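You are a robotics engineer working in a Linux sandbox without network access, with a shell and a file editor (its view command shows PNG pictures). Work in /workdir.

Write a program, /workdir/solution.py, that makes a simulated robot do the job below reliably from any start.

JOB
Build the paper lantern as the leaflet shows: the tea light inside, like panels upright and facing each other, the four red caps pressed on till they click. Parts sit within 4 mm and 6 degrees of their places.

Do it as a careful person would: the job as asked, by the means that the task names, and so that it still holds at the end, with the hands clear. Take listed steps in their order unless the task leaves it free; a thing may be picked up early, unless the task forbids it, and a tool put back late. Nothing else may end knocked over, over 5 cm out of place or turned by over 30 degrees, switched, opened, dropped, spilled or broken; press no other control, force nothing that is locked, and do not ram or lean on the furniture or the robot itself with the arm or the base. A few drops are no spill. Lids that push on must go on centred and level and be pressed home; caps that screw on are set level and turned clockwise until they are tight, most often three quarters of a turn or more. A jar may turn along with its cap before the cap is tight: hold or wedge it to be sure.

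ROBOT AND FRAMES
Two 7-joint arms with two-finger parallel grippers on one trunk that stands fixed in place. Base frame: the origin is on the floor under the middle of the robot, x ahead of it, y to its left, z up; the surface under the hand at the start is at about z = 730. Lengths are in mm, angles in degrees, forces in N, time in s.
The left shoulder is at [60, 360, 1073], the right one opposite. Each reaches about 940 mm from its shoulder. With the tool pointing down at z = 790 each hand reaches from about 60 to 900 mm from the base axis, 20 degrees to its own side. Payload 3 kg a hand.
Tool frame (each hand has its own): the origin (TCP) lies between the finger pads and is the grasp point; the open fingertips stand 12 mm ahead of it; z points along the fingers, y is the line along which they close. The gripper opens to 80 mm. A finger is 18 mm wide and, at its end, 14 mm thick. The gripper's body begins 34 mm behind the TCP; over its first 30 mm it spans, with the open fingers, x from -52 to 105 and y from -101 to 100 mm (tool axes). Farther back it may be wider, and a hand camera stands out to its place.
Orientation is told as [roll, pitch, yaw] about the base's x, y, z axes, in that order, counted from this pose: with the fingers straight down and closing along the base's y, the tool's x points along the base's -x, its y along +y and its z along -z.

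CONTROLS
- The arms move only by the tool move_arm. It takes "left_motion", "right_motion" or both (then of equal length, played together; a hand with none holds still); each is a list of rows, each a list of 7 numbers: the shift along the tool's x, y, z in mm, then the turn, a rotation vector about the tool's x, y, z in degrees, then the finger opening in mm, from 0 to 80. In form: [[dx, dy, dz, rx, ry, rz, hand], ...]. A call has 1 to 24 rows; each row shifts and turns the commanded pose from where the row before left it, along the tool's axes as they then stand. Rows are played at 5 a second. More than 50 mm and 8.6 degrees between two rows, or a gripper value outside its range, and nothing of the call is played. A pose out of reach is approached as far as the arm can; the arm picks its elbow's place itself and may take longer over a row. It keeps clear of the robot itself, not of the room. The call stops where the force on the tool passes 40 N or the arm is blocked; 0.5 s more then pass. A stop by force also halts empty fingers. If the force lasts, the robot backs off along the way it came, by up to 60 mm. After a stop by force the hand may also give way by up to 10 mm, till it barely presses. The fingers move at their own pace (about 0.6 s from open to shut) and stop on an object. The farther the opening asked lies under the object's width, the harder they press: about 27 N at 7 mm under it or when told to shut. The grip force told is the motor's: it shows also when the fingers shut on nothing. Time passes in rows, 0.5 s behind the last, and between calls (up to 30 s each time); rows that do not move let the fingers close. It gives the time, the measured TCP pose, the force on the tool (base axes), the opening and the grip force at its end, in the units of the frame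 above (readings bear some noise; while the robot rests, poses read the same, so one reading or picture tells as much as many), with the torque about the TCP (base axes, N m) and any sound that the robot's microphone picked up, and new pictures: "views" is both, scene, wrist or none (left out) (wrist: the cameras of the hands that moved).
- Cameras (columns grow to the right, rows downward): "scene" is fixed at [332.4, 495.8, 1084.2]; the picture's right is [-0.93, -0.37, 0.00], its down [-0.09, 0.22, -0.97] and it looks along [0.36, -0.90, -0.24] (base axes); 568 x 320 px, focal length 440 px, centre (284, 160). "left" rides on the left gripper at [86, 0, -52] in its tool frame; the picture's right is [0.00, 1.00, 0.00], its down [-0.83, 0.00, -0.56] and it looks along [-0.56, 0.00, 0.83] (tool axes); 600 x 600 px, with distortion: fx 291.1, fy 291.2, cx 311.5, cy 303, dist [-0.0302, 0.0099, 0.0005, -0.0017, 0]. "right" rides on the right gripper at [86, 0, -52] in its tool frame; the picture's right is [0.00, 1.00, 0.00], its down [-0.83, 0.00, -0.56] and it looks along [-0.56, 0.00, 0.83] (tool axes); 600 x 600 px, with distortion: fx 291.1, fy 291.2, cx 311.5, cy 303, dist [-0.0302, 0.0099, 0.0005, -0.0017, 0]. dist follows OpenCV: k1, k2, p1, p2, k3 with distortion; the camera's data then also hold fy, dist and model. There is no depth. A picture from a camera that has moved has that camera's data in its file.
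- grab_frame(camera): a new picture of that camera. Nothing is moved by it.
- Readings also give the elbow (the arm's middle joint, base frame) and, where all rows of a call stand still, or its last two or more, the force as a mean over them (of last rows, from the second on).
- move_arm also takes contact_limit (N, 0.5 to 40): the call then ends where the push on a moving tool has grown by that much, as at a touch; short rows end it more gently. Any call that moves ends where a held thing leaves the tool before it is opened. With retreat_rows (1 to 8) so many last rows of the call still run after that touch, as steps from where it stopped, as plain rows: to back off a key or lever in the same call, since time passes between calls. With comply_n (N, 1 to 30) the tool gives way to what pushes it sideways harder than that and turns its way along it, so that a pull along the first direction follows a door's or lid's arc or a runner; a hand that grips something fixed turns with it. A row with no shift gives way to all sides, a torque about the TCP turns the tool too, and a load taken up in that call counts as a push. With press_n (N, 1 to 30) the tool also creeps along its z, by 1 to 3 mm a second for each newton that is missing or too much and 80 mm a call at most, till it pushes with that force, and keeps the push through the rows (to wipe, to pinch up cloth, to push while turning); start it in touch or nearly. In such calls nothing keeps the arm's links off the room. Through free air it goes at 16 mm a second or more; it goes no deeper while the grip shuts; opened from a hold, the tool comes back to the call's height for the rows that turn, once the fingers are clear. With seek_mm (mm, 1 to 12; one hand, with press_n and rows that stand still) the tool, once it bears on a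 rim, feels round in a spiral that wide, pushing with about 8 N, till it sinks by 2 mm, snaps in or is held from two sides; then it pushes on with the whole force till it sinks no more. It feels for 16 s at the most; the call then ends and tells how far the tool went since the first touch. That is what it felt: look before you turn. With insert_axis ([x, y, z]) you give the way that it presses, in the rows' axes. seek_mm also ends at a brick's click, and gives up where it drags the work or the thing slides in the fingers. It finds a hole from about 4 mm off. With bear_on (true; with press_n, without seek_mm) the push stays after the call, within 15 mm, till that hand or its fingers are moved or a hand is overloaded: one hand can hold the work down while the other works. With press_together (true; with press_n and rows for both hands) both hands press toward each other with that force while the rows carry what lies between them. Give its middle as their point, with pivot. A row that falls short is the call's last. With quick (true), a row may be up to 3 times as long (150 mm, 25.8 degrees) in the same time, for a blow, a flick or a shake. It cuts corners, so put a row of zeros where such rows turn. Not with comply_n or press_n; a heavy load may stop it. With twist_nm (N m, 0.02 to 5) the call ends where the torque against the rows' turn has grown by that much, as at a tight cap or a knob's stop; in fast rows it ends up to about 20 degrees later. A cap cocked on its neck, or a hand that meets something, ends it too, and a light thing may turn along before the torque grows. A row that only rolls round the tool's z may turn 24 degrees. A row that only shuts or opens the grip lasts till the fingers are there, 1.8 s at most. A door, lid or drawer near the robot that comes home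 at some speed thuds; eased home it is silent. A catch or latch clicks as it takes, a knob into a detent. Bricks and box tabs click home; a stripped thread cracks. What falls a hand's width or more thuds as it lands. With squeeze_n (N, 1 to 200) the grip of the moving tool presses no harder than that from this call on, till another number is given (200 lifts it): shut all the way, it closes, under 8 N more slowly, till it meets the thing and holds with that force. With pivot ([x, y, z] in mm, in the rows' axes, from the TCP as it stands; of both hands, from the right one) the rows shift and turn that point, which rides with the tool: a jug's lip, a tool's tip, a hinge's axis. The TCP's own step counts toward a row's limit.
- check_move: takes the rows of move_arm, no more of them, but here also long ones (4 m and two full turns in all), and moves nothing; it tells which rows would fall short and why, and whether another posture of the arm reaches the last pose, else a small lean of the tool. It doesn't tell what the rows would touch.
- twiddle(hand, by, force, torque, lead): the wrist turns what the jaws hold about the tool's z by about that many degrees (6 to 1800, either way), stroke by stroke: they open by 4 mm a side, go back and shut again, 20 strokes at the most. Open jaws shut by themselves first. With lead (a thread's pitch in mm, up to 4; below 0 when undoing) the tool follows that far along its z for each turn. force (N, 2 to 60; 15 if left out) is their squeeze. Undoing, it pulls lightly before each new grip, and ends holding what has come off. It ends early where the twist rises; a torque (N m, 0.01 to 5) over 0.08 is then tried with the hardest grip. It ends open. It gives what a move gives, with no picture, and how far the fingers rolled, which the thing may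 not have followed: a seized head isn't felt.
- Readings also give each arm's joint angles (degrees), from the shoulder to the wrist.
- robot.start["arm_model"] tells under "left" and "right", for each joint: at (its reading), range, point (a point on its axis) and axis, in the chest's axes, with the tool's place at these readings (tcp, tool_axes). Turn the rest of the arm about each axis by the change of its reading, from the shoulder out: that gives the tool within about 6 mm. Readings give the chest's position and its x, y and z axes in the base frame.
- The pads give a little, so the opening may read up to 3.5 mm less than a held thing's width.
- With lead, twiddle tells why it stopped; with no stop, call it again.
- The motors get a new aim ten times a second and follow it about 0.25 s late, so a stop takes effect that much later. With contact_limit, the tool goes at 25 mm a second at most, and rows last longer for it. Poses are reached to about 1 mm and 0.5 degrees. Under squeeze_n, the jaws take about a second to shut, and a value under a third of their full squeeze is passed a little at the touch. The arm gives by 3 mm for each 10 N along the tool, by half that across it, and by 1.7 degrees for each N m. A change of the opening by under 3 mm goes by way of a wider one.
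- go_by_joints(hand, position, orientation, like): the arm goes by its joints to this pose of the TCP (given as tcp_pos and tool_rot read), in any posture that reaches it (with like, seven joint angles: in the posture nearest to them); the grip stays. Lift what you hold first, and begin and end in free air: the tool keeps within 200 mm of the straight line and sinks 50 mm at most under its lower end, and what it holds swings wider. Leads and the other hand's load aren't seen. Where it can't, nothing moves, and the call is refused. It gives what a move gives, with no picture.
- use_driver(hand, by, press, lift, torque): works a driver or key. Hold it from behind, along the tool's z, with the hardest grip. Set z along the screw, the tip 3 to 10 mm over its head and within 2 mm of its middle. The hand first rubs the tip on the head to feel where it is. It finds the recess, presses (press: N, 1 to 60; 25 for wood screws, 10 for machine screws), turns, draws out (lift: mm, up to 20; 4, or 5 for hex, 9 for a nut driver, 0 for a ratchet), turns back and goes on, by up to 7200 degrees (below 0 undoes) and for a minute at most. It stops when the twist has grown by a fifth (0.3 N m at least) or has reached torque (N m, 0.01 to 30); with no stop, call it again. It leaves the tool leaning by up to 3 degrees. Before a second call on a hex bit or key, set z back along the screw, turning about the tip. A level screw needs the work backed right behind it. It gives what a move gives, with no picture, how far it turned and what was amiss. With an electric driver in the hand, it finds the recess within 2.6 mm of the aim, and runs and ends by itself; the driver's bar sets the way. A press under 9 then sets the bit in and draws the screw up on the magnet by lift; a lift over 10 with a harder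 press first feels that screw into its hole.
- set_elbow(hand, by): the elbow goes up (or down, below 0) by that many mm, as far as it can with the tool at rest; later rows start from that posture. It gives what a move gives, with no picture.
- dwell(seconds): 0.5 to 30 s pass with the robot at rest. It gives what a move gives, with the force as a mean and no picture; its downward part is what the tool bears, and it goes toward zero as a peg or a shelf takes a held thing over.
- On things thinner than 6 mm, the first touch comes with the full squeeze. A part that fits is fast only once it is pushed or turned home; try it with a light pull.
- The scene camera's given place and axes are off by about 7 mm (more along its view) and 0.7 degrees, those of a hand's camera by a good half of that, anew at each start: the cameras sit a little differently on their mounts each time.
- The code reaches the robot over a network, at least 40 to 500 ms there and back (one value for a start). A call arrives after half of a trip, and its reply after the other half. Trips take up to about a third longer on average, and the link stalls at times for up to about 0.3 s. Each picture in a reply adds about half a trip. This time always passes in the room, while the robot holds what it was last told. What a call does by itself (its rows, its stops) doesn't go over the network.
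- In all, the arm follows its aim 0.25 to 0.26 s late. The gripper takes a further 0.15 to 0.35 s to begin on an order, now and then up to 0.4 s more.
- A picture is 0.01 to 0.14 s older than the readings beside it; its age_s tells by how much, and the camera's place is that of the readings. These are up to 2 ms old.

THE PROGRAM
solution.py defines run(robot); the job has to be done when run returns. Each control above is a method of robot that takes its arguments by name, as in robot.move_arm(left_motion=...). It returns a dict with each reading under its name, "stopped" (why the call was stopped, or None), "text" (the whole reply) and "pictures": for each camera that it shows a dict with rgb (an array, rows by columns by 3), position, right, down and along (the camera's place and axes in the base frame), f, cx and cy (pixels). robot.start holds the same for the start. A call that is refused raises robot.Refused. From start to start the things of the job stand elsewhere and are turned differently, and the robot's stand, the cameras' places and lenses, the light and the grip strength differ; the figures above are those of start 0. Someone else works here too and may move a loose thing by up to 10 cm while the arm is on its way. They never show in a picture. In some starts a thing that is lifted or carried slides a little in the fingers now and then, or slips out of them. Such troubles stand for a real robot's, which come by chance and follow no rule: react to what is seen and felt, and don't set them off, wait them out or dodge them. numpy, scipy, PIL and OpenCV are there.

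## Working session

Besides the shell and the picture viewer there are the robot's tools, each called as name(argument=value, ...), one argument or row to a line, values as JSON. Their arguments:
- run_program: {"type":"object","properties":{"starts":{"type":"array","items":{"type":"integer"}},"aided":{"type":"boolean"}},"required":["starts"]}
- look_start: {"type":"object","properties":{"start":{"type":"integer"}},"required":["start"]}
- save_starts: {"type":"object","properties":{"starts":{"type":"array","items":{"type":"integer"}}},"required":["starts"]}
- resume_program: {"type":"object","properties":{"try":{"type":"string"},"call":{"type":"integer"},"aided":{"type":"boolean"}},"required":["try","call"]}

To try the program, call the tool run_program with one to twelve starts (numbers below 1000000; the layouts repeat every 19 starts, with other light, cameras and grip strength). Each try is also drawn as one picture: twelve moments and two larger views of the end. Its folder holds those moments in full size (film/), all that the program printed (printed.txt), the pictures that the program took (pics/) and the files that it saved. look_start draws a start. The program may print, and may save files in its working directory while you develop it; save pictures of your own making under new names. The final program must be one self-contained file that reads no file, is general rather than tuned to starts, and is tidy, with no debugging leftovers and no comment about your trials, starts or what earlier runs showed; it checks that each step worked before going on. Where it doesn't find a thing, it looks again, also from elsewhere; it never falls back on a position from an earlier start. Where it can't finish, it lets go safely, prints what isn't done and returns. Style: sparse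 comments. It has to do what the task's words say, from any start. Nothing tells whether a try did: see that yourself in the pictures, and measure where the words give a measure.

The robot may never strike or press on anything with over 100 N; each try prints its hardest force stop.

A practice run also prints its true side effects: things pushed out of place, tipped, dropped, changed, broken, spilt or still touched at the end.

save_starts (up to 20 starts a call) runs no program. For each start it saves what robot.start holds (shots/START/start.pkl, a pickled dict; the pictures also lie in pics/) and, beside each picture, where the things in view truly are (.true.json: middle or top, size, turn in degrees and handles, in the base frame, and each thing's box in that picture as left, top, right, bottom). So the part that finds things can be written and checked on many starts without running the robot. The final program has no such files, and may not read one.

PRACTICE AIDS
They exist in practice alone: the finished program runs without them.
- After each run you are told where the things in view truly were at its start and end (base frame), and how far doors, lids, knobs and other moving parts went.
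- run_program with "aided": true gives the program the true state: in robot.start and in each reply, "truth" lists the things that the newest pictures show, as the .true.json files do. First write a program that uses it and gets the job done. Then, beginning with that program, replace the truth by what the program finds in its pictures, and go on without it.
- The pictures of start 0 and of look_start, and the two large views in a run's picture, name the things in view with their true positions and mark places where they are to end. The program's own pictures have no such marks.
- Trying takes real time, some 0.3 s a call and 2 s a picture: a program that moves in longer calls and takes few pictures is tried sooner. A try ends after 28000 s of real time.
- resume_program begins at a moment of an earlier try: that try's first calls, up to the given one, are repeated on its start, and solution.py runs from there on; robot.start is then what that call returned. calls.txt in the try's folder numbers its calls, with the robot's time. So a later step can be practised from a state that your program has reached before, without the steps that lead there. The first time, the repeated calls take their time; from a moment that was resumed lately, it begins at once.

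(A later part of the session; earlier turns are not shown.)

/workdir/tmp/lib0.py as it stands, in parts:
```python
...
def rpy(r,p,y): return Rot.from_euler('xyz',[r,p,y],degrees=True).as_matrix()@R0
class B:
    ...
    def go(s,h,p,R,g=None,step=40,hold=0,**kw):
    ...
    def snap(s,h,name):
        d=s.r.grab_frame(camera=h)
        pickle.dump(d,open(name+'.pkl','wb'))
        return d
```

run_program(
  starts=[1],
  aided=true,
)

```text
start 1: the program ran to its end; ended at 53 s after 43 calls; force stops 0; side effects: none; picture: runs/002_start1/film.png
truly, at the start (base frame, mm): battery tea light middle [518.0, -354.0, 757.0], turned 106.0 degrees; lantern post middle [597.0, -35.0, 813.0], turned -90.0 degrees; lantern post middle [649.0, -35.0, 813.0], turned -90.0 degrees; lantern post middle [701.0, -35.0, 813.0], turned -90.0 degrees; lantern post middle [753.0, -35.0, 813.0], turned -90.0 degrees; red blossom paper panel middle [581.0, 85.0, 793.0], turned -90.0 degrees; red blossom paper panel middle [697.0, 85.0, 793.0], turned -90.0 degrees; blue wave paper panel middle [639.0, 85.0, 793.0], turned -90.0 degrees; blue wave paper panel middle [755.0, 85.0, 793.0], turned -90.0 degrees; lantern top frame middle [675.0, -440.0, 755.0], turned -90.0 degrees; red lantern cap middle [577.0, -223.0, 748.0], turned 44.0 degrees; red lantern cap middle [443.0, -156.0, 739.0], turned 17.0 degrees; red lantern cap middle [597.0, -168.0, 748.0], turned -22.0 degrees; red lantern cap middle [594.0, -349.0, 748.0], turned 144.0 degrees; lantern base middle [705.0, -180.0, 755.0], turned -90.0 degrees
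truly, at the end (base frame, mm): battery tea light middle [518.0, -354.0, 757.0], turned 106.0 degrees; lantern post middle [597.0, -35.0, 813.0], turned -90.0 degrees; lantern post middle [649.0, -35.0, 813.0], turned -90.0 degrees; lantern post middle [701.0, -35.0, 813.0], turned -90.0 degrees; lantern post middle [753.0, -35.0, 813.0], turned -90.0 degrees; red blossom paper panel middle [581.0, 85.0, 793.0], turned -90.0 degrees; red blossom paper panel middle [697.0, 85.0, 793.0], turned -90.0 degrees; blue wave paper panel middle [639.0, 85.0, 793.0], turned -90.0 degrees; blue wave paper panel middle [755.0, 85.0, 793.0], turned -90.0 degrees; lantern top frame middle [675.0, -440.0, 755.0], turned -90.0 degrees; red lantern cap middle [577.0, -223.0, 748.0], turned 44.0 degrees; red lantern cap middle [443.0, -156.0, 739.0], turned 17.0 degrees; red lantern cap middle [597.0, -168.0, 748.0], turned -22.0 degrees; red lantern cap middle [594.0, -349.0, 748.0], turned 144.0 degrees; lantern base middle [705.0, -180.0, 755.0], turned -90.0 degrees; lantern board middle [772.0, -180.0, 744.0], turned -90.0 degrees
gap 79.9 0.0 None 
right t 23.6 want [ 518 -354  800] got [518.6, -355.0, 800.7] [0.0, 0.2, -0.3] F [-0.3, -0.4, -0.9] gap 79.9 0.0 None 
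right t 26.1 want [ 594 -349  790] got [593.1, -347.1, 789.6] [0.0, 0.1, 0.2] F [-0.2, 0.0, 0.1] gap 79.9 0.1 None 
right t 29.2 want [ 450 -400 1000] got [450.7, -403.3, 1000.2] [0.0, -0.2, 0.2] F [0.0, -0.9, 0.9] gap 79.9 0.1 None 
left t 32.0 want [ 597  -35 1000] got [599.0, -35.5, 1000.6] [0.2, 0.1, 0.1] F [-0.2, -0.2, 0.0] gap 79.9 0.2 None 
left t 33.5 want [597 -35 915] got [597.0, -34.7, 915.4] [0.0, 0.0, 0.1] F [0.2, 0.1, 0.0] gap 79.9 0.1 None 
left t 35.2 want [540 -35 890] got [539.9, -34.7, 888.0] [0.0, -0.2, 0.1] F [0.1, 0.7, 0.4] gap 79.9 0.0 None 
left t 37.0 want [520 -35 930] got [519.5, -34.6, 930.6] [0.0, 0.0, 0.1] F [0.1, 0.1, 0.5] gap 79.9 0.0 None 
left t 38.7 want [581  85 930] got [580.0, 84.9, 928.9] [-0.5, 0.1, -0.2] F [-0.1, -1.6, -0.2] gap 79.9 0.1 None 
left t 40.6 want [530  85 860] got [529.9, 86.3, 861.4] [0.3, -10.0, -0.1] F [-0.3, 0.3, -0.6] gap 79.9 0.1 None 
left t 42.4 want [530  85 930] got [531.1, 85.2, 927.9] [0.0, 0.0, 0.0] F [1.1, -0.1, 0.6] gap 79.9 0.1 None 
left t 45.7 want [581  85 930] got [582.0, 84.1, 931.2] [0.0, 0.0, -90.3] F [-0.2, 0.8, -0.7] gap 79.9 0.0 None 
left t 46.9 want [581  85 880] got [580.1, 84.3, 881.0] [-0.1, 0.0, -89.6] F [-0.9, 0.5, 0.2] gap 79.9 0.1 None 
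left t 48.6 want [581  85 930] got [580.8, 85.1, 928.8] [0.3, 0.0, -90.2] F [-0.4, 0.5, -0.3] gap 79.9 0.1 None 
left t 50.3 want [649 -35 930] got [650.8, -35.3, 929.8] [-0.1, 0.2, -90.2] F [0.3, 0.6, 0.4] gap 79.9 0.0 None 
left t 51.9 want [649 -35 905] got [650.2, -35.3, 908.2] [0.0, -0.4, -89.6] F [1.4, 0.0, 1.0] gap 79.9 0.1 None 
t: 51.9
left_tcp_pos: [650.2, -35.3, 908.2]
left_tool_rot: [0.0, -0.4, -89.6]
left_wrist_force: [1.4, 0.0, 1.0]
left_wrist_torque: [-0.03, 0.03, 0.03]
left_finger_gap: 79.9
left_gripper_force: 0.1
left_joint angles: [22.0, 39.4, 14.8, 86.8, -11.0, 55.1, -49.8]
left_elbow: [294.2, 240.0, 1265.5]
right_tcp_pos: [450.9, -402.8, 1000.5]
right_tool_rot: [0.0, -0.1, 0.2]
right_wrist_force: [-0.2, 0.0, 0.4]
right_wrist_torque: [-0.01, 0.03, -0.02]
right_finger_gap: 79.9
right_gripper_force: 0.0
right_joint angles: [-11.4, -21.5, 5.2, 152.5, 2.6, 48.9, -8.4]
right_elbow: [23.7, -345.8, 1399.6]
left joints allow a turn about the tool's z of: [180.0, -190.0]
chest position: [-0.1, 0.1, 1073.0]
chest axes: [[1.0, -0.0001, 0.0001], [0.0001, 1.0, -0.0001], [-0.0001, 0.0001, 1.0]]
```

```bash
cd /workdir; ls -R runs/002_start1 | head -100; cat runs/002_start1/printed.txt | head -70; cat runs/002_start1/calls.txt | cut -c1-200 | head -20
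```

```text
runs/002_start1:
base1.pkl
base2.pkl
calls.txt
cap1.pkl
film
film.png
frame1.pkl
frame2.pkl
leaf1.pkl
leaf2.pkl
leaf3.pkl
leaf4.pkl
over1.pkl
panel1.pkl
panel2.pkl
panel3.pkl
pics
post1.pkl
post2.pkl
post3.pkl
post4.pkl
printed.txt
solution.py
tea1.pkl

runs/002_start1/film:
00_0s.png
01_5s.png
02_10s.png
03_16s.png
04_21s.png
05_26s.png
06_26s.png
07_32s.png
08_37s.png
09_42s.png
10_49s.png
11_53s.png

runs/002_start1/pics:
000_left.json
000_left.png
000_right.json
000_right.png
000_scene.json
000_scene.png
003_right.json
003_right.png
006_right.json
006_right.png
008_right.json
008_right.png
011_right.json
011_right.png
013_right.json
013_right.png
015_right.json
015_right.png
018_right.json
018_right.png
020_right.json
020_right.png
022_right.json
022_right.png
025_right.json
025_right.png
027_right.json
027_right.png
033_left.json
033_left.png
035_left.json
035_left.png
039_left.json
039_left.png
041_left.json
041_left.png
046_left.json
046_left.png
050_left.json
050_left.png
052_left.json
052_left.png
left t 1.7 want [ 450  300 1050] got [449.3, 299.8, 1050.2] [-0.2, -0.1, 0.0] F [0.1, -1.2, 0.0] gap 79.9 0.0 None 
t: 1.7
left_tcp_pos: [449.3, 299.8, 1050.2]
left_tool_rot: [-0.2, -0.1, 0.0]
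left_wrist_force: [0.1, -1.2, 0.0]
left_wrist_torque: [0.06, 0.0, 0.02]
left_finger_gap: 79.9
left_gripper_force: 0.0
left_joint angles: [14.2, -25.8, -5.3, 148.2, -2.5, 57.4, 10.8]
left_elbow: [2.1, 383.7, 1391.8]
right_tcp_pos: [395.6, -357.3, 1021.4]
right_tool_rot: [0.0, 0.0, 0.0]
right_wrist_force: [-0.2, 1.1, 0.2]
right_wrist_torque: [0.01, 0.04, 0.0]
right_finger_gap: 79.9
right_gripper_force: 0.0
right_joint angles: [-3.9, -35.4, 4.5, 159.9, 3.2, 55.5, -2.1]
right_elbow: [-53.5, -345.1, 1379.5]
left joints allow a turn about the tool's z of: [270.0, -160.0]
chest position: [-0.1, -0.1, 1073.0]
chest axes: [[1.0, 0.0, 0.0001], [0.0, 1.0, 0.0001], [-0.0001, -0.0001, 1.0]]
right t 4.7 want [ 735 -180 1050] got [735.0, -177.2, 1049.9] [0.0, -9.7, -0.1] F [0.0, 0.3, 0.0] gap 79.9 0.0 None 
dict_keys(['stopped', 'text', 'taken', 'truth', 'pictures']) taken
right t 6.6 want [ 795 -120 1000] got [796.6, -122.5, 999.0] [-0.1, -15.3, 0.1] F [-0.3, 0.4, 0.4] gap 79.9 0.0 None 
right t 8.5 want [ 795 -240 1000] got [794.3, -238.4, 1001.1] [0.1, -15.0, 0.3] F [0.0, 0.3, -0.3] gap 79.9 0.0 None 
right t 10.2 want [ 785 -240  930] got [785.4, -241.3, 929.3] [0.0, -15.1, -0.3] F [-0.5, -1.1, 0.2] gap 79.9 0.0 None 
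right t 12.5 want [ 665 -180 1000] got [663.9, -178.7, 1000.7] [0.0, -0.3, -0.2] F [-0.1, 0.9, 0.8] gap 79.9 0.1 None 
right t 14.3 want [ 705 -180  950] got [704.0, -181.7, 950.3] [0.1, 0.4, 0.4] F [-0.5, -0.1, 0.4] gap 79.9 0.0 None 
right t 16.2 want [ 675 -200  860] got [674.9, -199.3, 860.1] [0.0, -0.2, -0.2] F [-0.1, 0.3, 0.3] gap 79.9 0.1 None 
right t 18.9 want [ 655 -440  860] got [654.0, -440.7, 859.8] [0.1, -0.1, -0.1] F [-0.2, 0.7, -0.8] gap 79.9 0.0 None 
right t 20.9 want [ 575 -440  800] got [575.8, -440.7, 801.0] [-0.3, -19.8, 0.3] F [0.4, 0.3, 0.5] gap 79.9 0.0 None 
right t 23.6 want [ 518 -354  800] got [518.6, -355.0, 800.7] [0.0, 0.2, -0.3] F [-0.3, -0.4, -0.9] gap 79.9 0.0 None 
right t 26.1 want [ 594 -349  790] got [593.1, -347.1, 789.6] [0.0, 0.1, 0.2] F [-0.2, 0.0, 0.1] gap 79.9 0.1 None 
right t 29.2 want [ 450 -400 1000] got [450.7, -403.3, 1000.2] [0.0, -0.2, 0.2] F [0.0, -0.9, 0.9] gap 79.9 0.1 None 
left t 32.0 want [ 597  -35 1000] got [599.0, -35.5, 1000.6] [0.2, 0.1, 0.1] F [-0.2, -0.2, 0.0] gap 79.9 0.2 None 
left t 33.5 want [597 -35 915] got [597.0, -34.7, 915.4] [0.0, 0.0, 0.1] F [0.2, 0.1, 0.0] gap 79.9 0.1 None 
left t 35.2 want [540 -35 890] got [539.9, -34.7, 888.0] [0.0, -0.2, 0.1] F [0.1, 0.7, 0.4] gap 79.9 0.0 None 
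left t 37.0 want [520 -35 930] got [519.5, -34.6, 930.6] [0.0, 0.0, 0.1] F [0.1, 0.1, 0.5] gap 79.9 0.0 None 
left t 38.7 want [581  85 930] got [580.0, 84.9, 928.9] [-0.5, 0.1, -0.2] F [-0.1, -1.6, -0.2] gap 79.9 0.1 None 
left t 40.6 want [530  85 860] got [529.9, 86.3, 861.4] [0.3, -10.0, -0.1] F [-0.3, 0.3, -0.6] gap 79.9 0.1 None 
left t 42.4 want [530  85 930] got [531.1, 85.2, 927.9] [0.0, 0.0, 0.0] F [1.1, -0.1, 0.6] gap 79.9 0.1 None 
left t 45.7 want [581  85 930] got [582.0, 84.1, 931.2] [0.0, 0.0, -90.3] F [-0.2, 0.8, -0.7] gap 79.9 0.0 None 
left t 46.9 want [581  85 880] got [580.1, 84.3, 881.0] [-0.1, 0.0, -89.6] F [-0.9, 0.5, 0.2] gap 79.9 0.1 None 
left t 48.6 want [581  85 930] got [580.8, 85.1, 928.8] [0.3, 0.0, -90.2] F [-0.4, 0.5, -0.3] gap 79.9 0.1 None 
left t 50.3 want [649 -35 930] got [650.8, -35.3, 929.8] [-0.1, 0.2, -90.2] F [0.3, 0.6, 0.4] gap 79.9 0.0 None 
left t 51.9 want [649 -35 905] got [650.2, -35.3, 908.2] [0.0, -0.4, -89.6] F [1.4, 0.0, 1.0] gap 79.9 0.1 None 
t: 51.9
left_tcp_pos: [650.2, -35.3, 908.2]
left_tool_rot: [0.0, -0.4, -89.6]
left_wrist_force: [1.4, 0.0, 1.0]
left_wrist_torque: [-0.03, 0.03, 0.03]
left_finger_gap: 79.9
left_gripper_force: 0.1
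left_joint angles: [22.0, 39.4, 14.8, 86.8, -11.0, 55.1, -49.8]
left_elbow: [294.2, 240.0, 1265.5]
right_tcp_pos: [450.9, -402.8, 1000.5]
right_tool_rot: [0.0, -0.1, 0.2]
right_wrist_force: [-0.2, 0.0, 0.4]
right_wrist_torque: [-0.01, 0.03, -0.02]
right_finger_gap: 79.9
right_gripper_force: 0.0
right_joint angles: [-11.4, -21.5, 5.2, 152.5, 2.6, 48.9, -8.4]
right_elbow: [23.7, -345.8, 1399.6]
left joints allow a turn about the tool's z of: [180.0, -190.0]
chest position: [-0.1, 0.1, 1073.0]
chest axes: [[1.0, -0.0001, 0.0001], [0.0001, 1.0, -0.0001], [-0.0001, 0.0001, 1.0]]
1 1.7 s move_arm
2 4.7 s move_arm
3 5.0 s grab_frame
4 6.6 s move_arm
5 6.9 s grab_frame
6 8.5 s move_arm
7 8.8 s grab_frame
8 10.2 s move_arm
9 10.6 s grab_frame
10 12.5 s move_arm
11 12.9 s grab_frame
12 14.3 s move_arm
13 14.6 s grab_frame
14 16.2 s move_arm
15 16.6 s grab_frame
16 18.9 s move_arm
17 19.3 s grab_frame
18 20.9 s move_arm
19 21.2 s grab_frame
20 23.6 s move_arm
```

View /workdir/runs/002_start1/film.png

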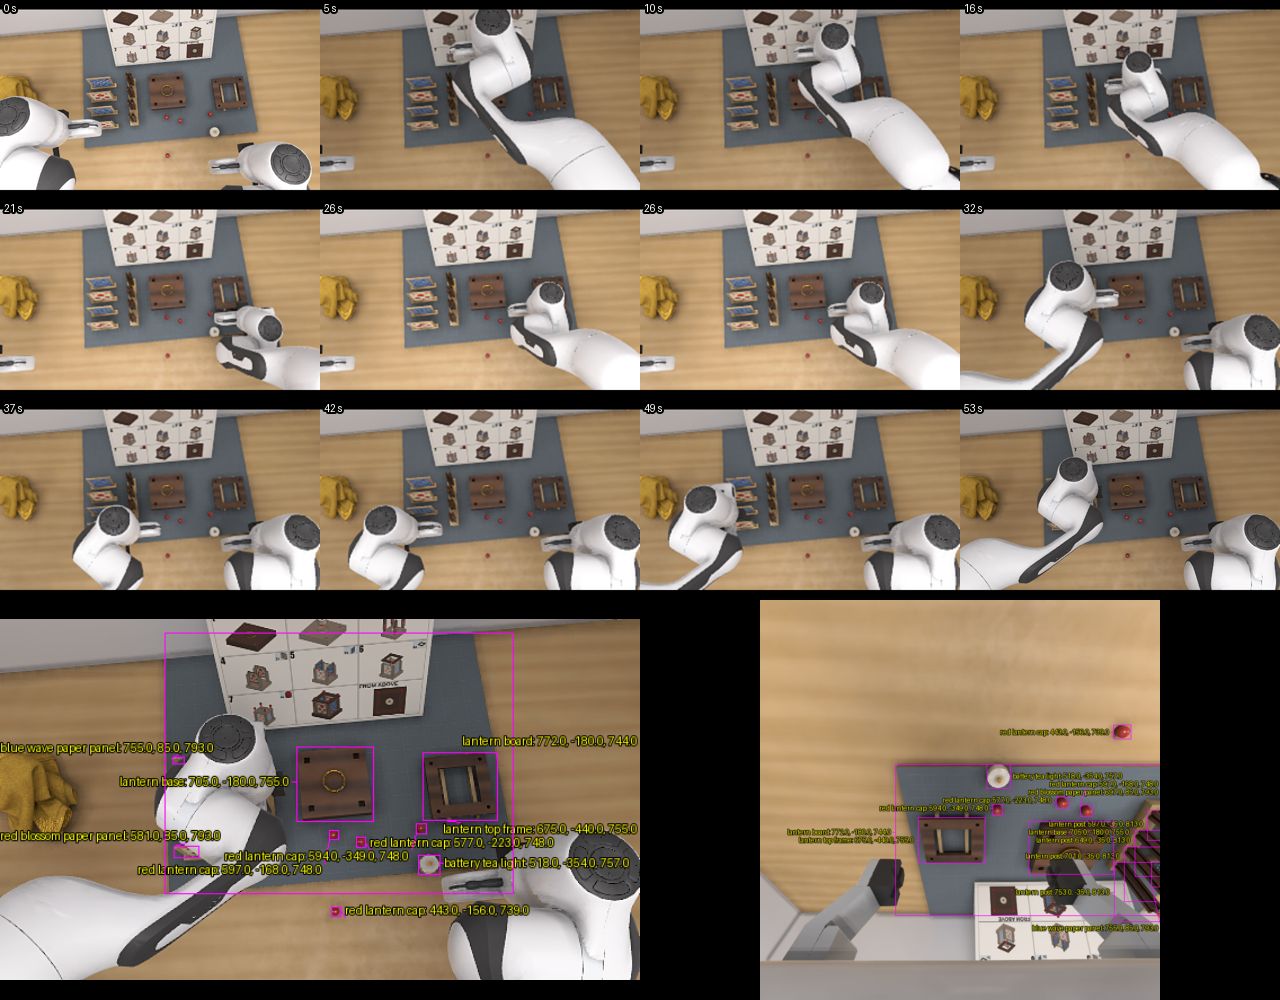

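```bash
cd /workdir; cat > tmp/mont.py <<'E'
import sys,cv2,numpy as np,pickle
# usage: mont.py out cols scale rot files...
out,cols,sc,rot=sys.argv[1],int(sys.argv[2]),float(sys.argv[3]),int(sys.argv[4])
ims=[]
for f in sys.argv[5:]:
    crop=None
    if '@' in f: f,c=f.split('@'); crop=[int(v) for v in c.split(',')]
    if f.endswith('.pkl'):
        d=pickle.load(open(f,'rb')); im=list(d['pictures'].values())[0]['rgb'][:,:,::-1].copy()
    else: im=cv2.imread(f)
    if crop: im=im[crop[1]:crop[3],crop[0]:crop[2]]
    if rot: im=im[::-1,::-1]
    im=cv2.resize(np.ascontiguousarray(im),None,fx=sc,fy=sc,interpolation=cv2.INTER_CUBIC if sc>1 else cv2.INTER_AREA)
    cv2.putText(im,f.split('/')[-1],(3,14),0,0.45,(0,255,0),1)
    ims.append(im)
H=max(i.shape[0] for i in ims);W=max(i.shape[1] for i in ims)
ims=[np.pad(i,((0,H-i.shape[0]),(0,W-i.shape[1]),(0,0))) for i in ims]
while len(ims)%cols: ims.append(ims[0]*0)
cv2.imwrite(out,np.vstack([np.hstack(ims[i:i+cols]) for i in range(0,len(ims),cols)]))
E
R=runs/002_start1; python3 tmp/mont.py tmp/a.png 2 1.4 1 $R/leaf{1,2,3,4}.pkl@0,100,600,550
```

```text
(no output)
```

View /workdir/tmp/a.png

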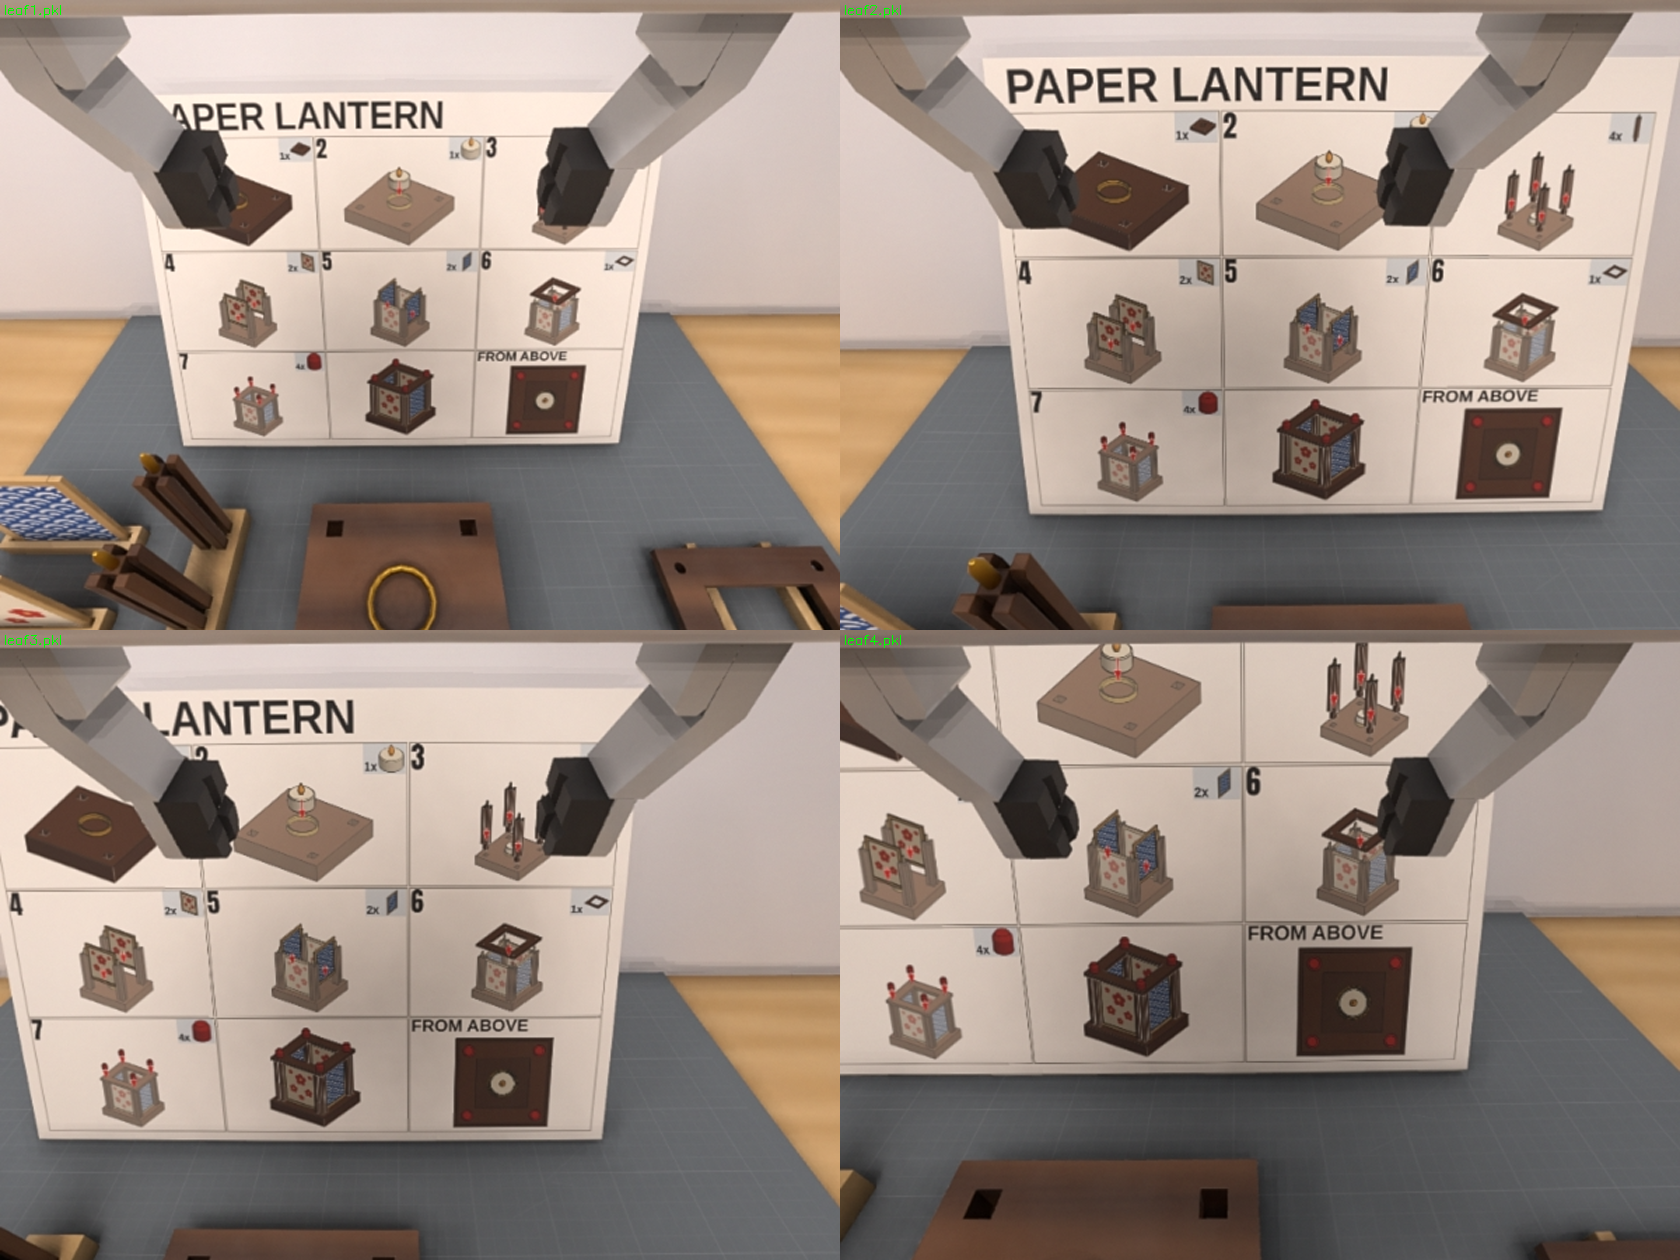

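```bash
cd /workdir; R=runs/002_start1; python3 tmp/mont.py tmp/a.png 3 1 1 $R/{over1,base2,frame1,frame2,tea1,cap1}.pkl;  python3 tmp/mont.py tmp/b.png 3 1 1 $R/{post1,post2,post4,panel1,panel2,panel3}.pkl
```

```text
(no output)
```

View /workdir/tmp/a.png

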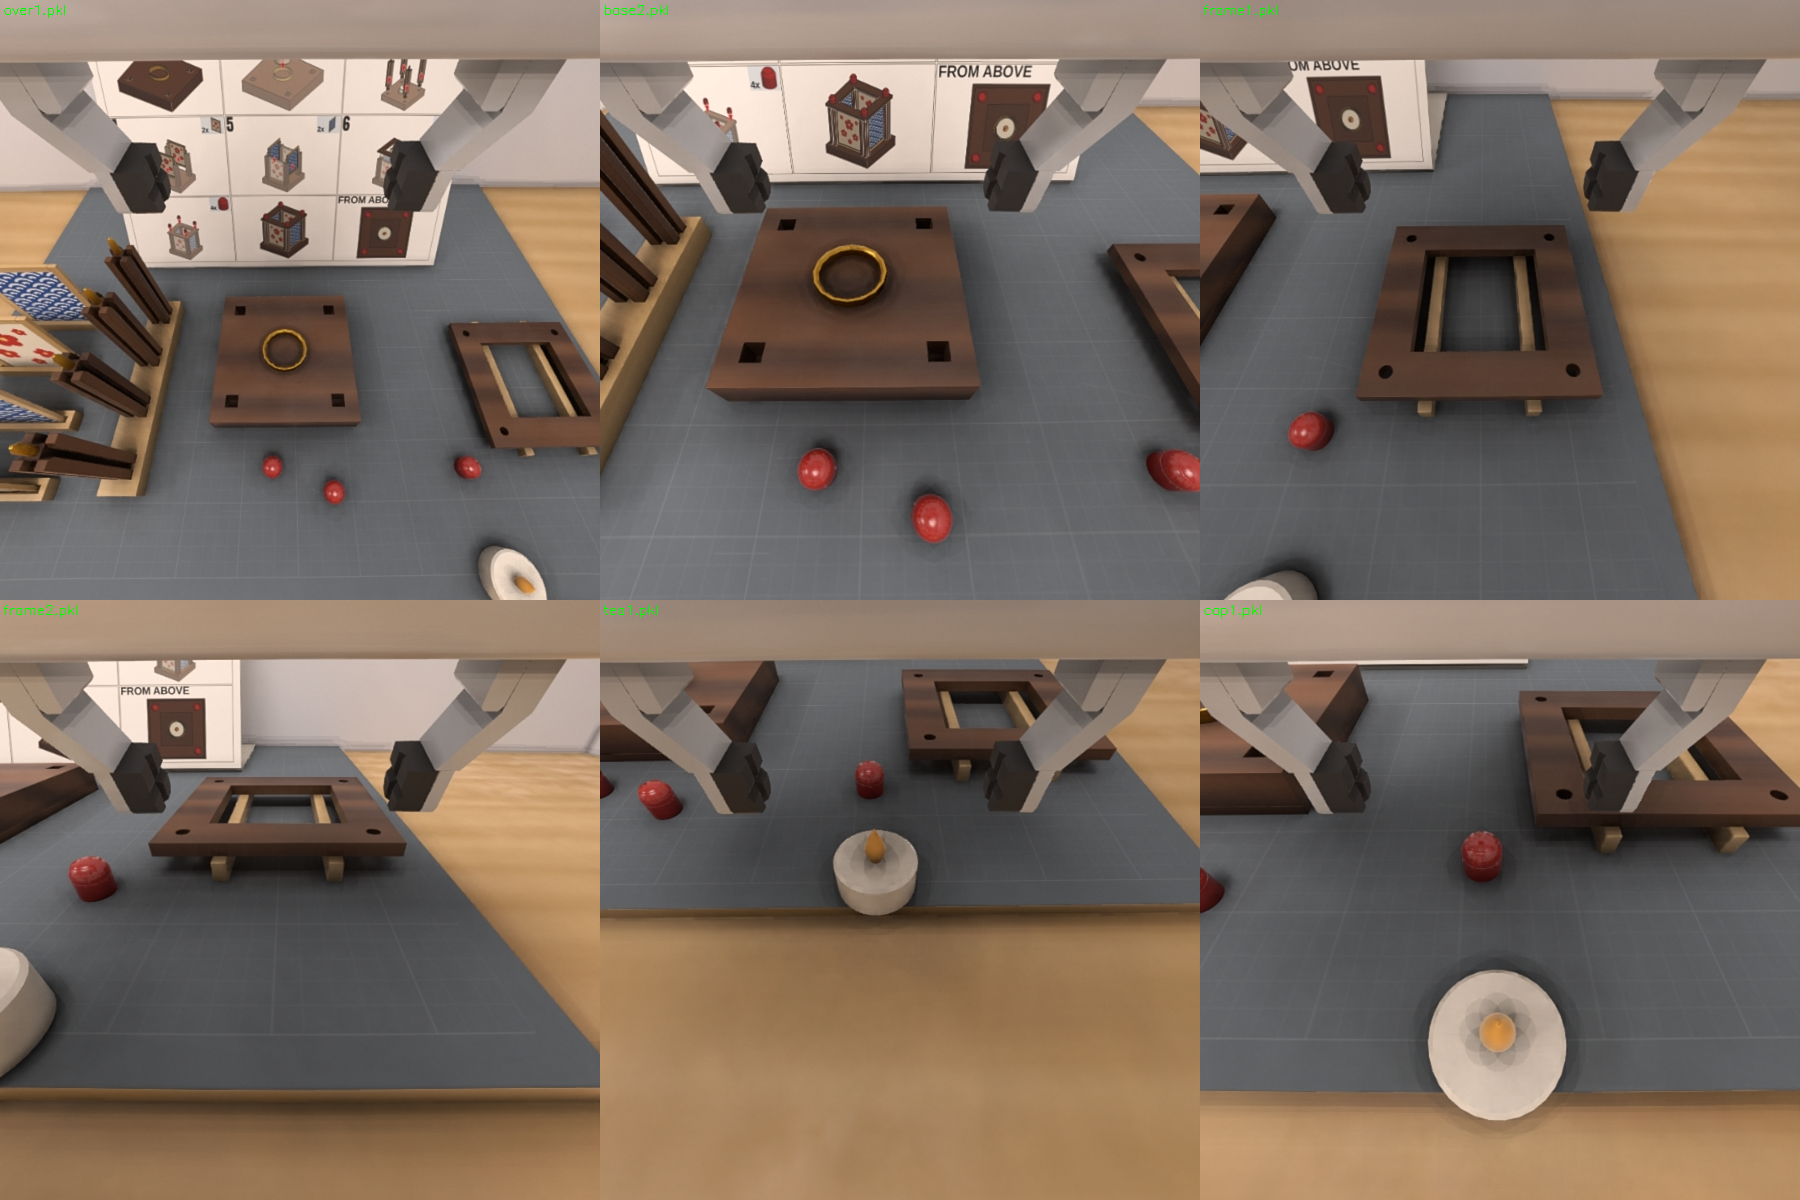

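View /workdir/tmp/b.png

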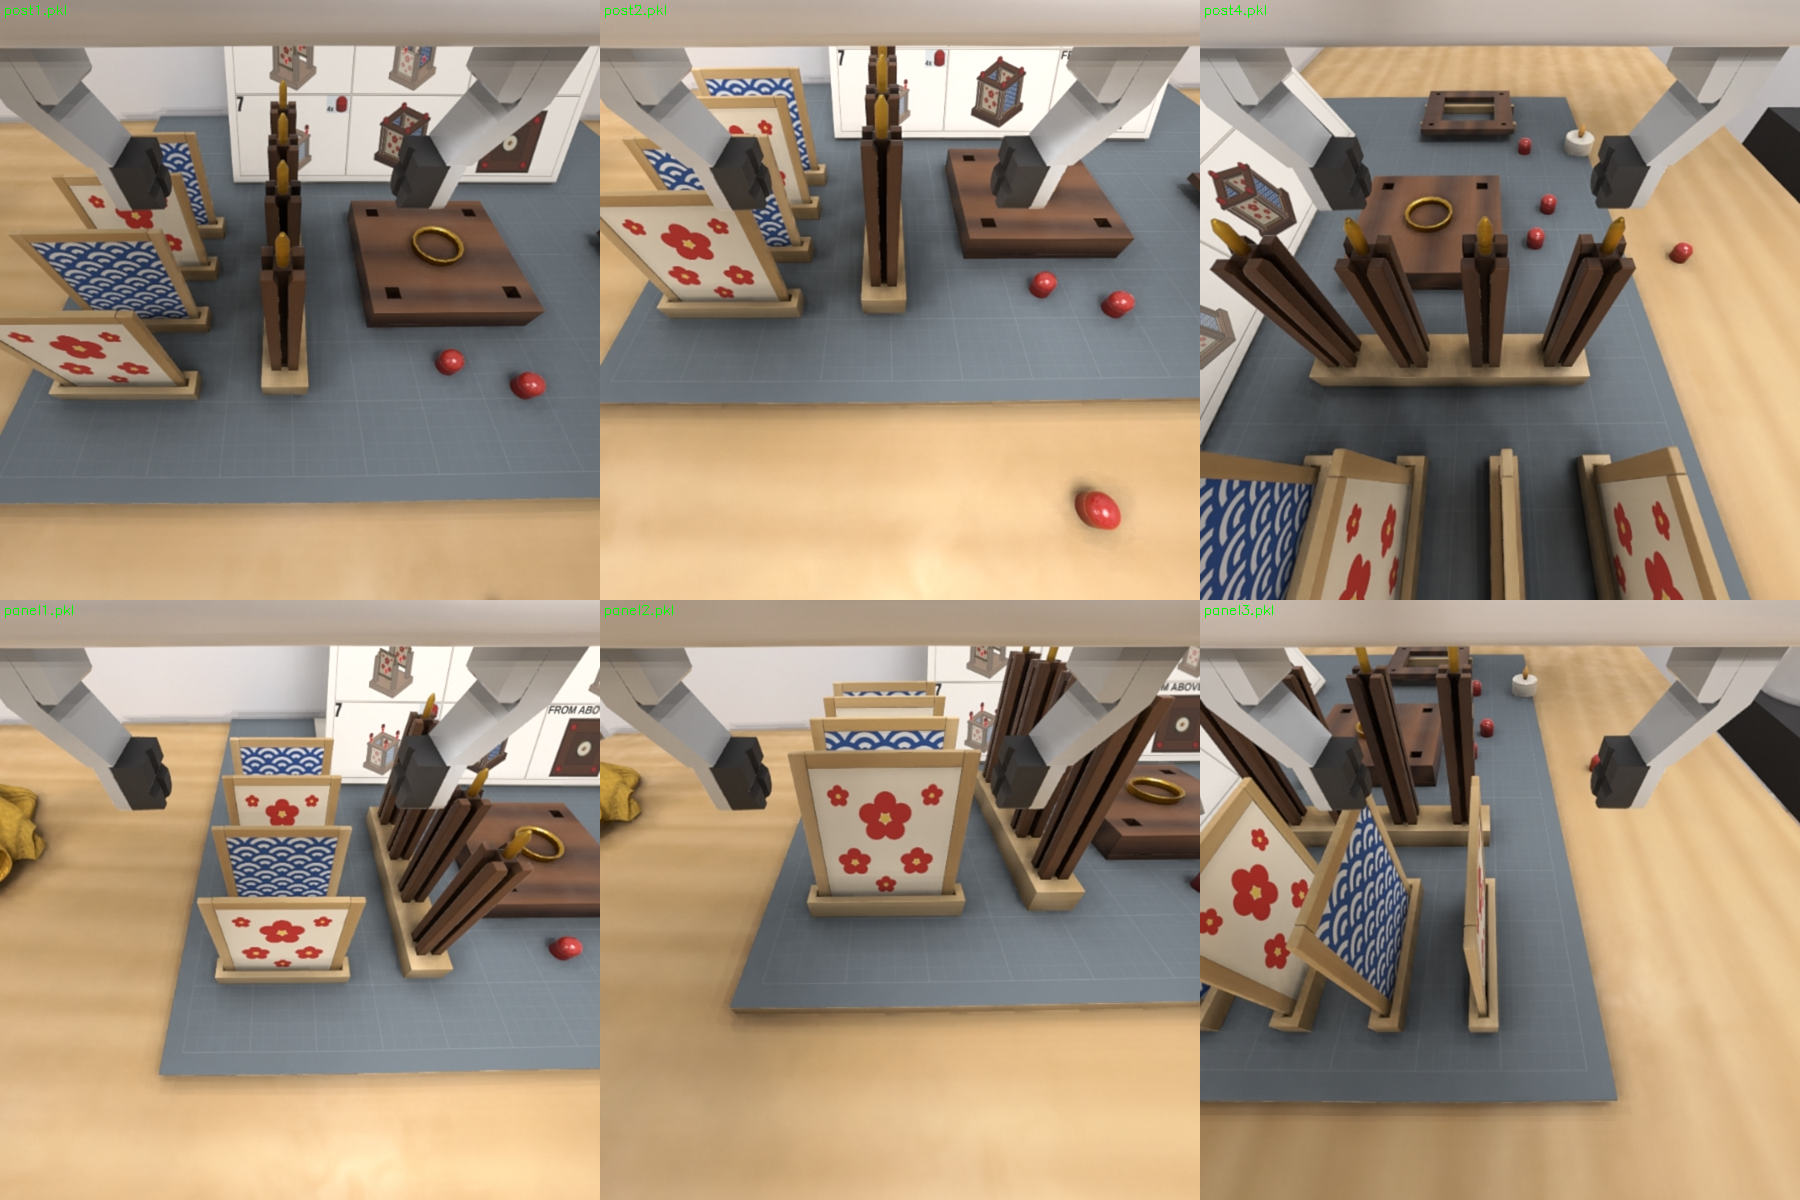

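```bash
cd /workdir; cat tmp/lib0.py > solution.py; cat >> solution.py <<'E'
def run(robot):
    b=B(robot)
    bx,by=705,-180
    h='right'
    def raw(rows,tag='',**kw):
        b.last=robot.move_arm(right_motion=rows,**kw); L=b.last
        print(tag,L['t'],L[h+'_tcp_pos'],L[h+'_tool_rot'],L[h+'_wrist_force'],L['stopped'])
    b.go('left',[450,300,1050],rpy(0,0,0))
    b.go('right',[650,-250,900],rpy(0,0,0))
    Z=[0,0,0,0,0,0,80]
    for i in range(3): raw([Z],'zero')
    raw([Z]*10,'zero10')
    for i in range(6): raw([[-0.3,0,0,0,0,0,80]],'x+.3')
    for i in range(6): raw([[0,0.3,0,0,0,0,80]],'y+.3')
    for i in range(4): raw([[0,0,0,0.2,0,0,80]],'rx+.2')
    for i in range(4):
        raw([[0,0,30,0,0,0,80]],'down30'); raw([Z],'zero')
        raw([[0,0,-30,0,0,0,80]],'up30'); raw([Z],'zero')
    for i in range(4):
        raw([[0,0,5,0,0,0,80]],'down5')
    for i in range(4):
        raw([[0,0,-1,0,0,0,80]]*5,'up5x1')
    for i in range(6):
        b.go('right',[650,-250,900],rpy(0,0,0))
    print(robot.check_move(right_motion=[[-155,335,50,0,0,0,80]]))
    print(robot.dwell(seconds=2)['text'])
    for k,(p,r) in enumerate([([bx-20,by,860],(0,10,0)),([bx,by,900],(0,0,-45)),([bx,by-20,920],(0,0,45)),([bx,by-30,930],(0,0,90)),([bx+30,by-30,930],(0,25,0)),([bx-60,by-30,830],(0,-10,0))]):
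        b.go('right',p,rpy(*r),hold=2); b.snap('right','cal%d'%k)
    b.go('right',[597,-100,950],rpy(0,0,0))
    b.go('right',[597,-35,950],rpy(0,0,0),g=40)
    b.go('right',[597,-35,860],rpy(0,0,0))
    b.go('right',[597,-35,860],rpy(0,0,0)); b.snap('right','pgrip0')
    b.go('right',[597,-35,860],rpy(0,0,0),g=0,hold=5); b.snap('right','pgrip1')
    b.go('right',[597,-35,900],rpy(0,0,0),step=5);b.snap('right','pgrip2')
    b.go('right',[480,-35,1000],rpy(0,0,0));b.snap('right','pgrip3')
    b.go('left',[480,150,960],rpy(0,0,-90))
    b.go('left',[480,60,880],rpy(-40,0,0)@Rot.from_euler('z',90,degrees=True).as_matrix()); b.snap('left','pside1')
    b.go('left',[480,50,850],rpy(-55,0,0)@Rot.from_euler('z',90,degrees=True).as_matrix()); b.snap('left','pside2')
    b.go('right',[480,-35,1000],rpy(0,0,40));b.snap('left','pside3')
    b.go('left',[480,200,1000],rpy(0,0,-90))
    b.go('right',[597,-35,900],rpy(0,0,0))
    b.go('right',[597,-35,900],rpy(0,0,0))
    b.go('right',[597,-35,860],rpy(0,0,0),step=2,contact_limit=8)
    print(b.last['text'])
E
```

```text
(no output)
```

run_program(
  starts=[1],
  aided=true,
)

```text
start 1: the program ran to its end; ended at 121 s after 88 calls; force stops 0; side effects: lantern post is still touched; picture: runs/003_start1/film.png
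truly, at the start (base frame, mm): battery tea light middle [518.0, -354.0, 757.0], turned 106.0 degrees; lantern post middle [597.0, -35.0, 813.0], turned -90.0 degrees; lantern post middle [649.0, -35.0, 813.0], turned -90.0 degrees; lantern post middle [701.0, -35.0, 813.0], turned -90.0 degrees; lantern post middle [753.0, -35.0, 813.0], turned -90.0 degrees; red blossom paper panel middle [581.0, 85.0, 793.0], turned -90.0 degrees; red blossom paper panel middle [697.0, 85.0, 793.0], turned -90.0 degrees; blue wave paper panel middle [639.0, 85.0, 793.0], turned -90.0 degrees; blue wave paper panel middle [755.0, 85.0, 793.0], turned -90.0 degrees; lantern top frame middle [675.0, -440.0, 755.0], turned -90.0 degrees; red lantern cap middle [577.0, -223.0, 748.0], turned 44.0 degrees; red lantern cap middle [443.0, -156.0, 739.0], turned 17.0 degrees; red lantern cap middle [597.0, -168.0, 748.0], turned -22.0 degrees; red lantern cap middle [594.0, -349.0, 748.0], turned 144.0 degrees; lantern base middle [705.0, -180.0, 755.0], turned -90.0 degrees
truly, at the end (base frame, mm): battery tea light middle [518.0, -354.0, 757.0], turned 106.0 degrees; lantern post middle [596.0, -35.0, 813.0], turned -90.0 degrees; lantern post middle [649.0, -35.0, 813.0], turned -90.0 degrees; lantern post middle [701.0, -35.0, 813.0], turned -90.0 degrees; lantern post middle [753.0, -35.0, 813.0], turned -90.0 degrees; red blossom paper panel middle [581.0, 85.0, 793.0], turned -90.0 degrees; red blossom paper panel middle [697.0, 85.0, 793.0], turned -90.0 degrees; blue wave paper panel middle [639.0, 85.0, 793.0], turned -90.0 degrees; blue wave paper panel middle [755.0, 85.0, 793.0], turned -90.0 degrees; lantern top frame middle [675.0, -440.0, 755.0], turned -90.0 degrees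; red lantern cap middle [577.0, -223.0, 748.0], turned 44.0 degrees; red lantern cap middle [443.0, -156.0, 739.0], turned 17.0 degrees; red lantern cap middle [597.0, -168.0, 748.0], turned -22.0 degrees; red lantern cap middle [594.0, -349.0, 748.0], turned 144.0 degrees; lantern base middle [705.0, -180.0, 755.0], turned -90.0 degrees; lantern board middle [772.0, -180.0, 744.0], turned -90.0 degrees
 None 
right t 86.1 want [ 597 -100  950] got [596.3, -100.1, 947.1] [0.0, -0.1, 0.1] F [0.2, -0.3, -1.0] gap 79.9 0.0 None 
right t 87.3 want [597 -35 950] got [599.1, -33.5, 952.8] [-0.2, 0.1, 0.1] F [0.4, -0.7, 0.0] gap 39.8 0.1 None 
right t 88.8 want [597 -35 860] got [594.2, -36.2, 858.8] [-0.1, 0.1, 0.1] F [1.0, -0.9, -0.1] gap 39.8 0.0 None 
right t 90.0 want [597 -35 860] got [597.5, -35.0, 860.0] [0.2, 0.1, -0.3] F [0.9, -0.9, -0.5] gap 39.8 0.1 None 
right t 92.5 want [597 -35 860] got [596.4, -35.1, 860.1] [0.2, -0.1, 0.2] F [0.4, 1.1, -0.5] gap 19.6 44.2 None 
right t 95.5 want [597 -35 900] got [597.5, -34.5, 900.4] [-0.3, 0.0, -0.2] F [0.0, 0.5, 0.2] gap 19.6 44.3 None 
right t 97.6 want [ 480  -35 1000] got [481.2, -37.1, 999.8] [0.0, 0.1, 0.2] F [0.3, -0.4, -0.5] gap 19.6 43.8 None 
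left t 101.4 want [480 150 960] got [478.2, 150.8, 958.2] [-0.1, 0.3, -90.3] F [-0.4, -1.2, 0.7] gap 79.9 0.0 None 
left t 105.7 want [480  60 880] got [481.3, 59.2, 881.6] [0.1, -40.4, -89.8] F [0.3, -0.7, 0.7] gap 79.9 0.2 None 
left t 107.4 want [480  50 850] got [479.4, 48.6, 849.9] [0.0, -54.8, -90.0] F [-0.4, -0.1, -0.1] gap 79.9 0.2 None 
right t 109.7 want [ 480  -35 1000] got [480.0, -33.6, 999.8] [0.0, 0.1, 39.6] F [0.3, -0.2, -0.7] gap 19.6 43.4 None 
left t 112.7 want [ 480  200 1000] got [480.0, 199.3, 1001.1] [0.1, -0.1, -90.0] F [-0.2, 0.0, 0.3] gap 79.9 0.1 None 
right t 114.9 want [597 -35 900] got [598.2, -35.2, 901.4] [0.1, -0.2, -0.3] F [-0.1, 1.2, -0.2] gap 19.6 44.2 None 
right t 115.9 want [597 -35 900] got [597.2, -35.0, 900.5] [0.1, -0.1, 0.2] F [-0.3, -0.1, 0.4] gap 19.6 44.1 None 
right t 121.0 want [597 -35 860] got [596.3, -35.4, 860.3] [0.1, -0.2, -0.3] F [1.7, 0.2, 1.4] gap 19.6 44.3 None 
t: 121.0
left_tcp_pos: [480.0, 199.2, 1001.1]
left_tool_rot: [0.1, 0.1, -90.2]
left_wrist_force: [0.8, -1.2, 0.0]
left_wrist_torque: [0.0, -0.01, 0.03]
left_finger_gap: 79.9
left_gripper_force: 0.0
left_joint angles: [-47.1, -28.2, 66.3, 141.0, 31.6, 55.4, -92.9]
left_elbow: [34.2, 221.9, 1367.6]
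right_tcp_pos: [596.3, -35.4, 860.3]
right_tool_rot: [0.1, -0.2, -0.3]
right_wrist_force: [1.7, 0.2, 1.4]
right_wrist_torque: [0.0, -0.14, 0.0]
right_finger_gap: 19.6
right_gripper_force: 44.3
right_joint angles: [23.5, 29.8, 8.0, 110.3, -6.2, 40.1, 35.5]
right_elbow: [265.8, -257.4, 1305.8]
right joints allow a turn about the tool's z of: [120.0, -270.0]
chest position: [0.1, 0.1, 1073.1]
chest axes: [[1.0, 0.0, 0.0], [0.0, 1.0, 0.0], [0.0, 0.0, 1.0]]
```

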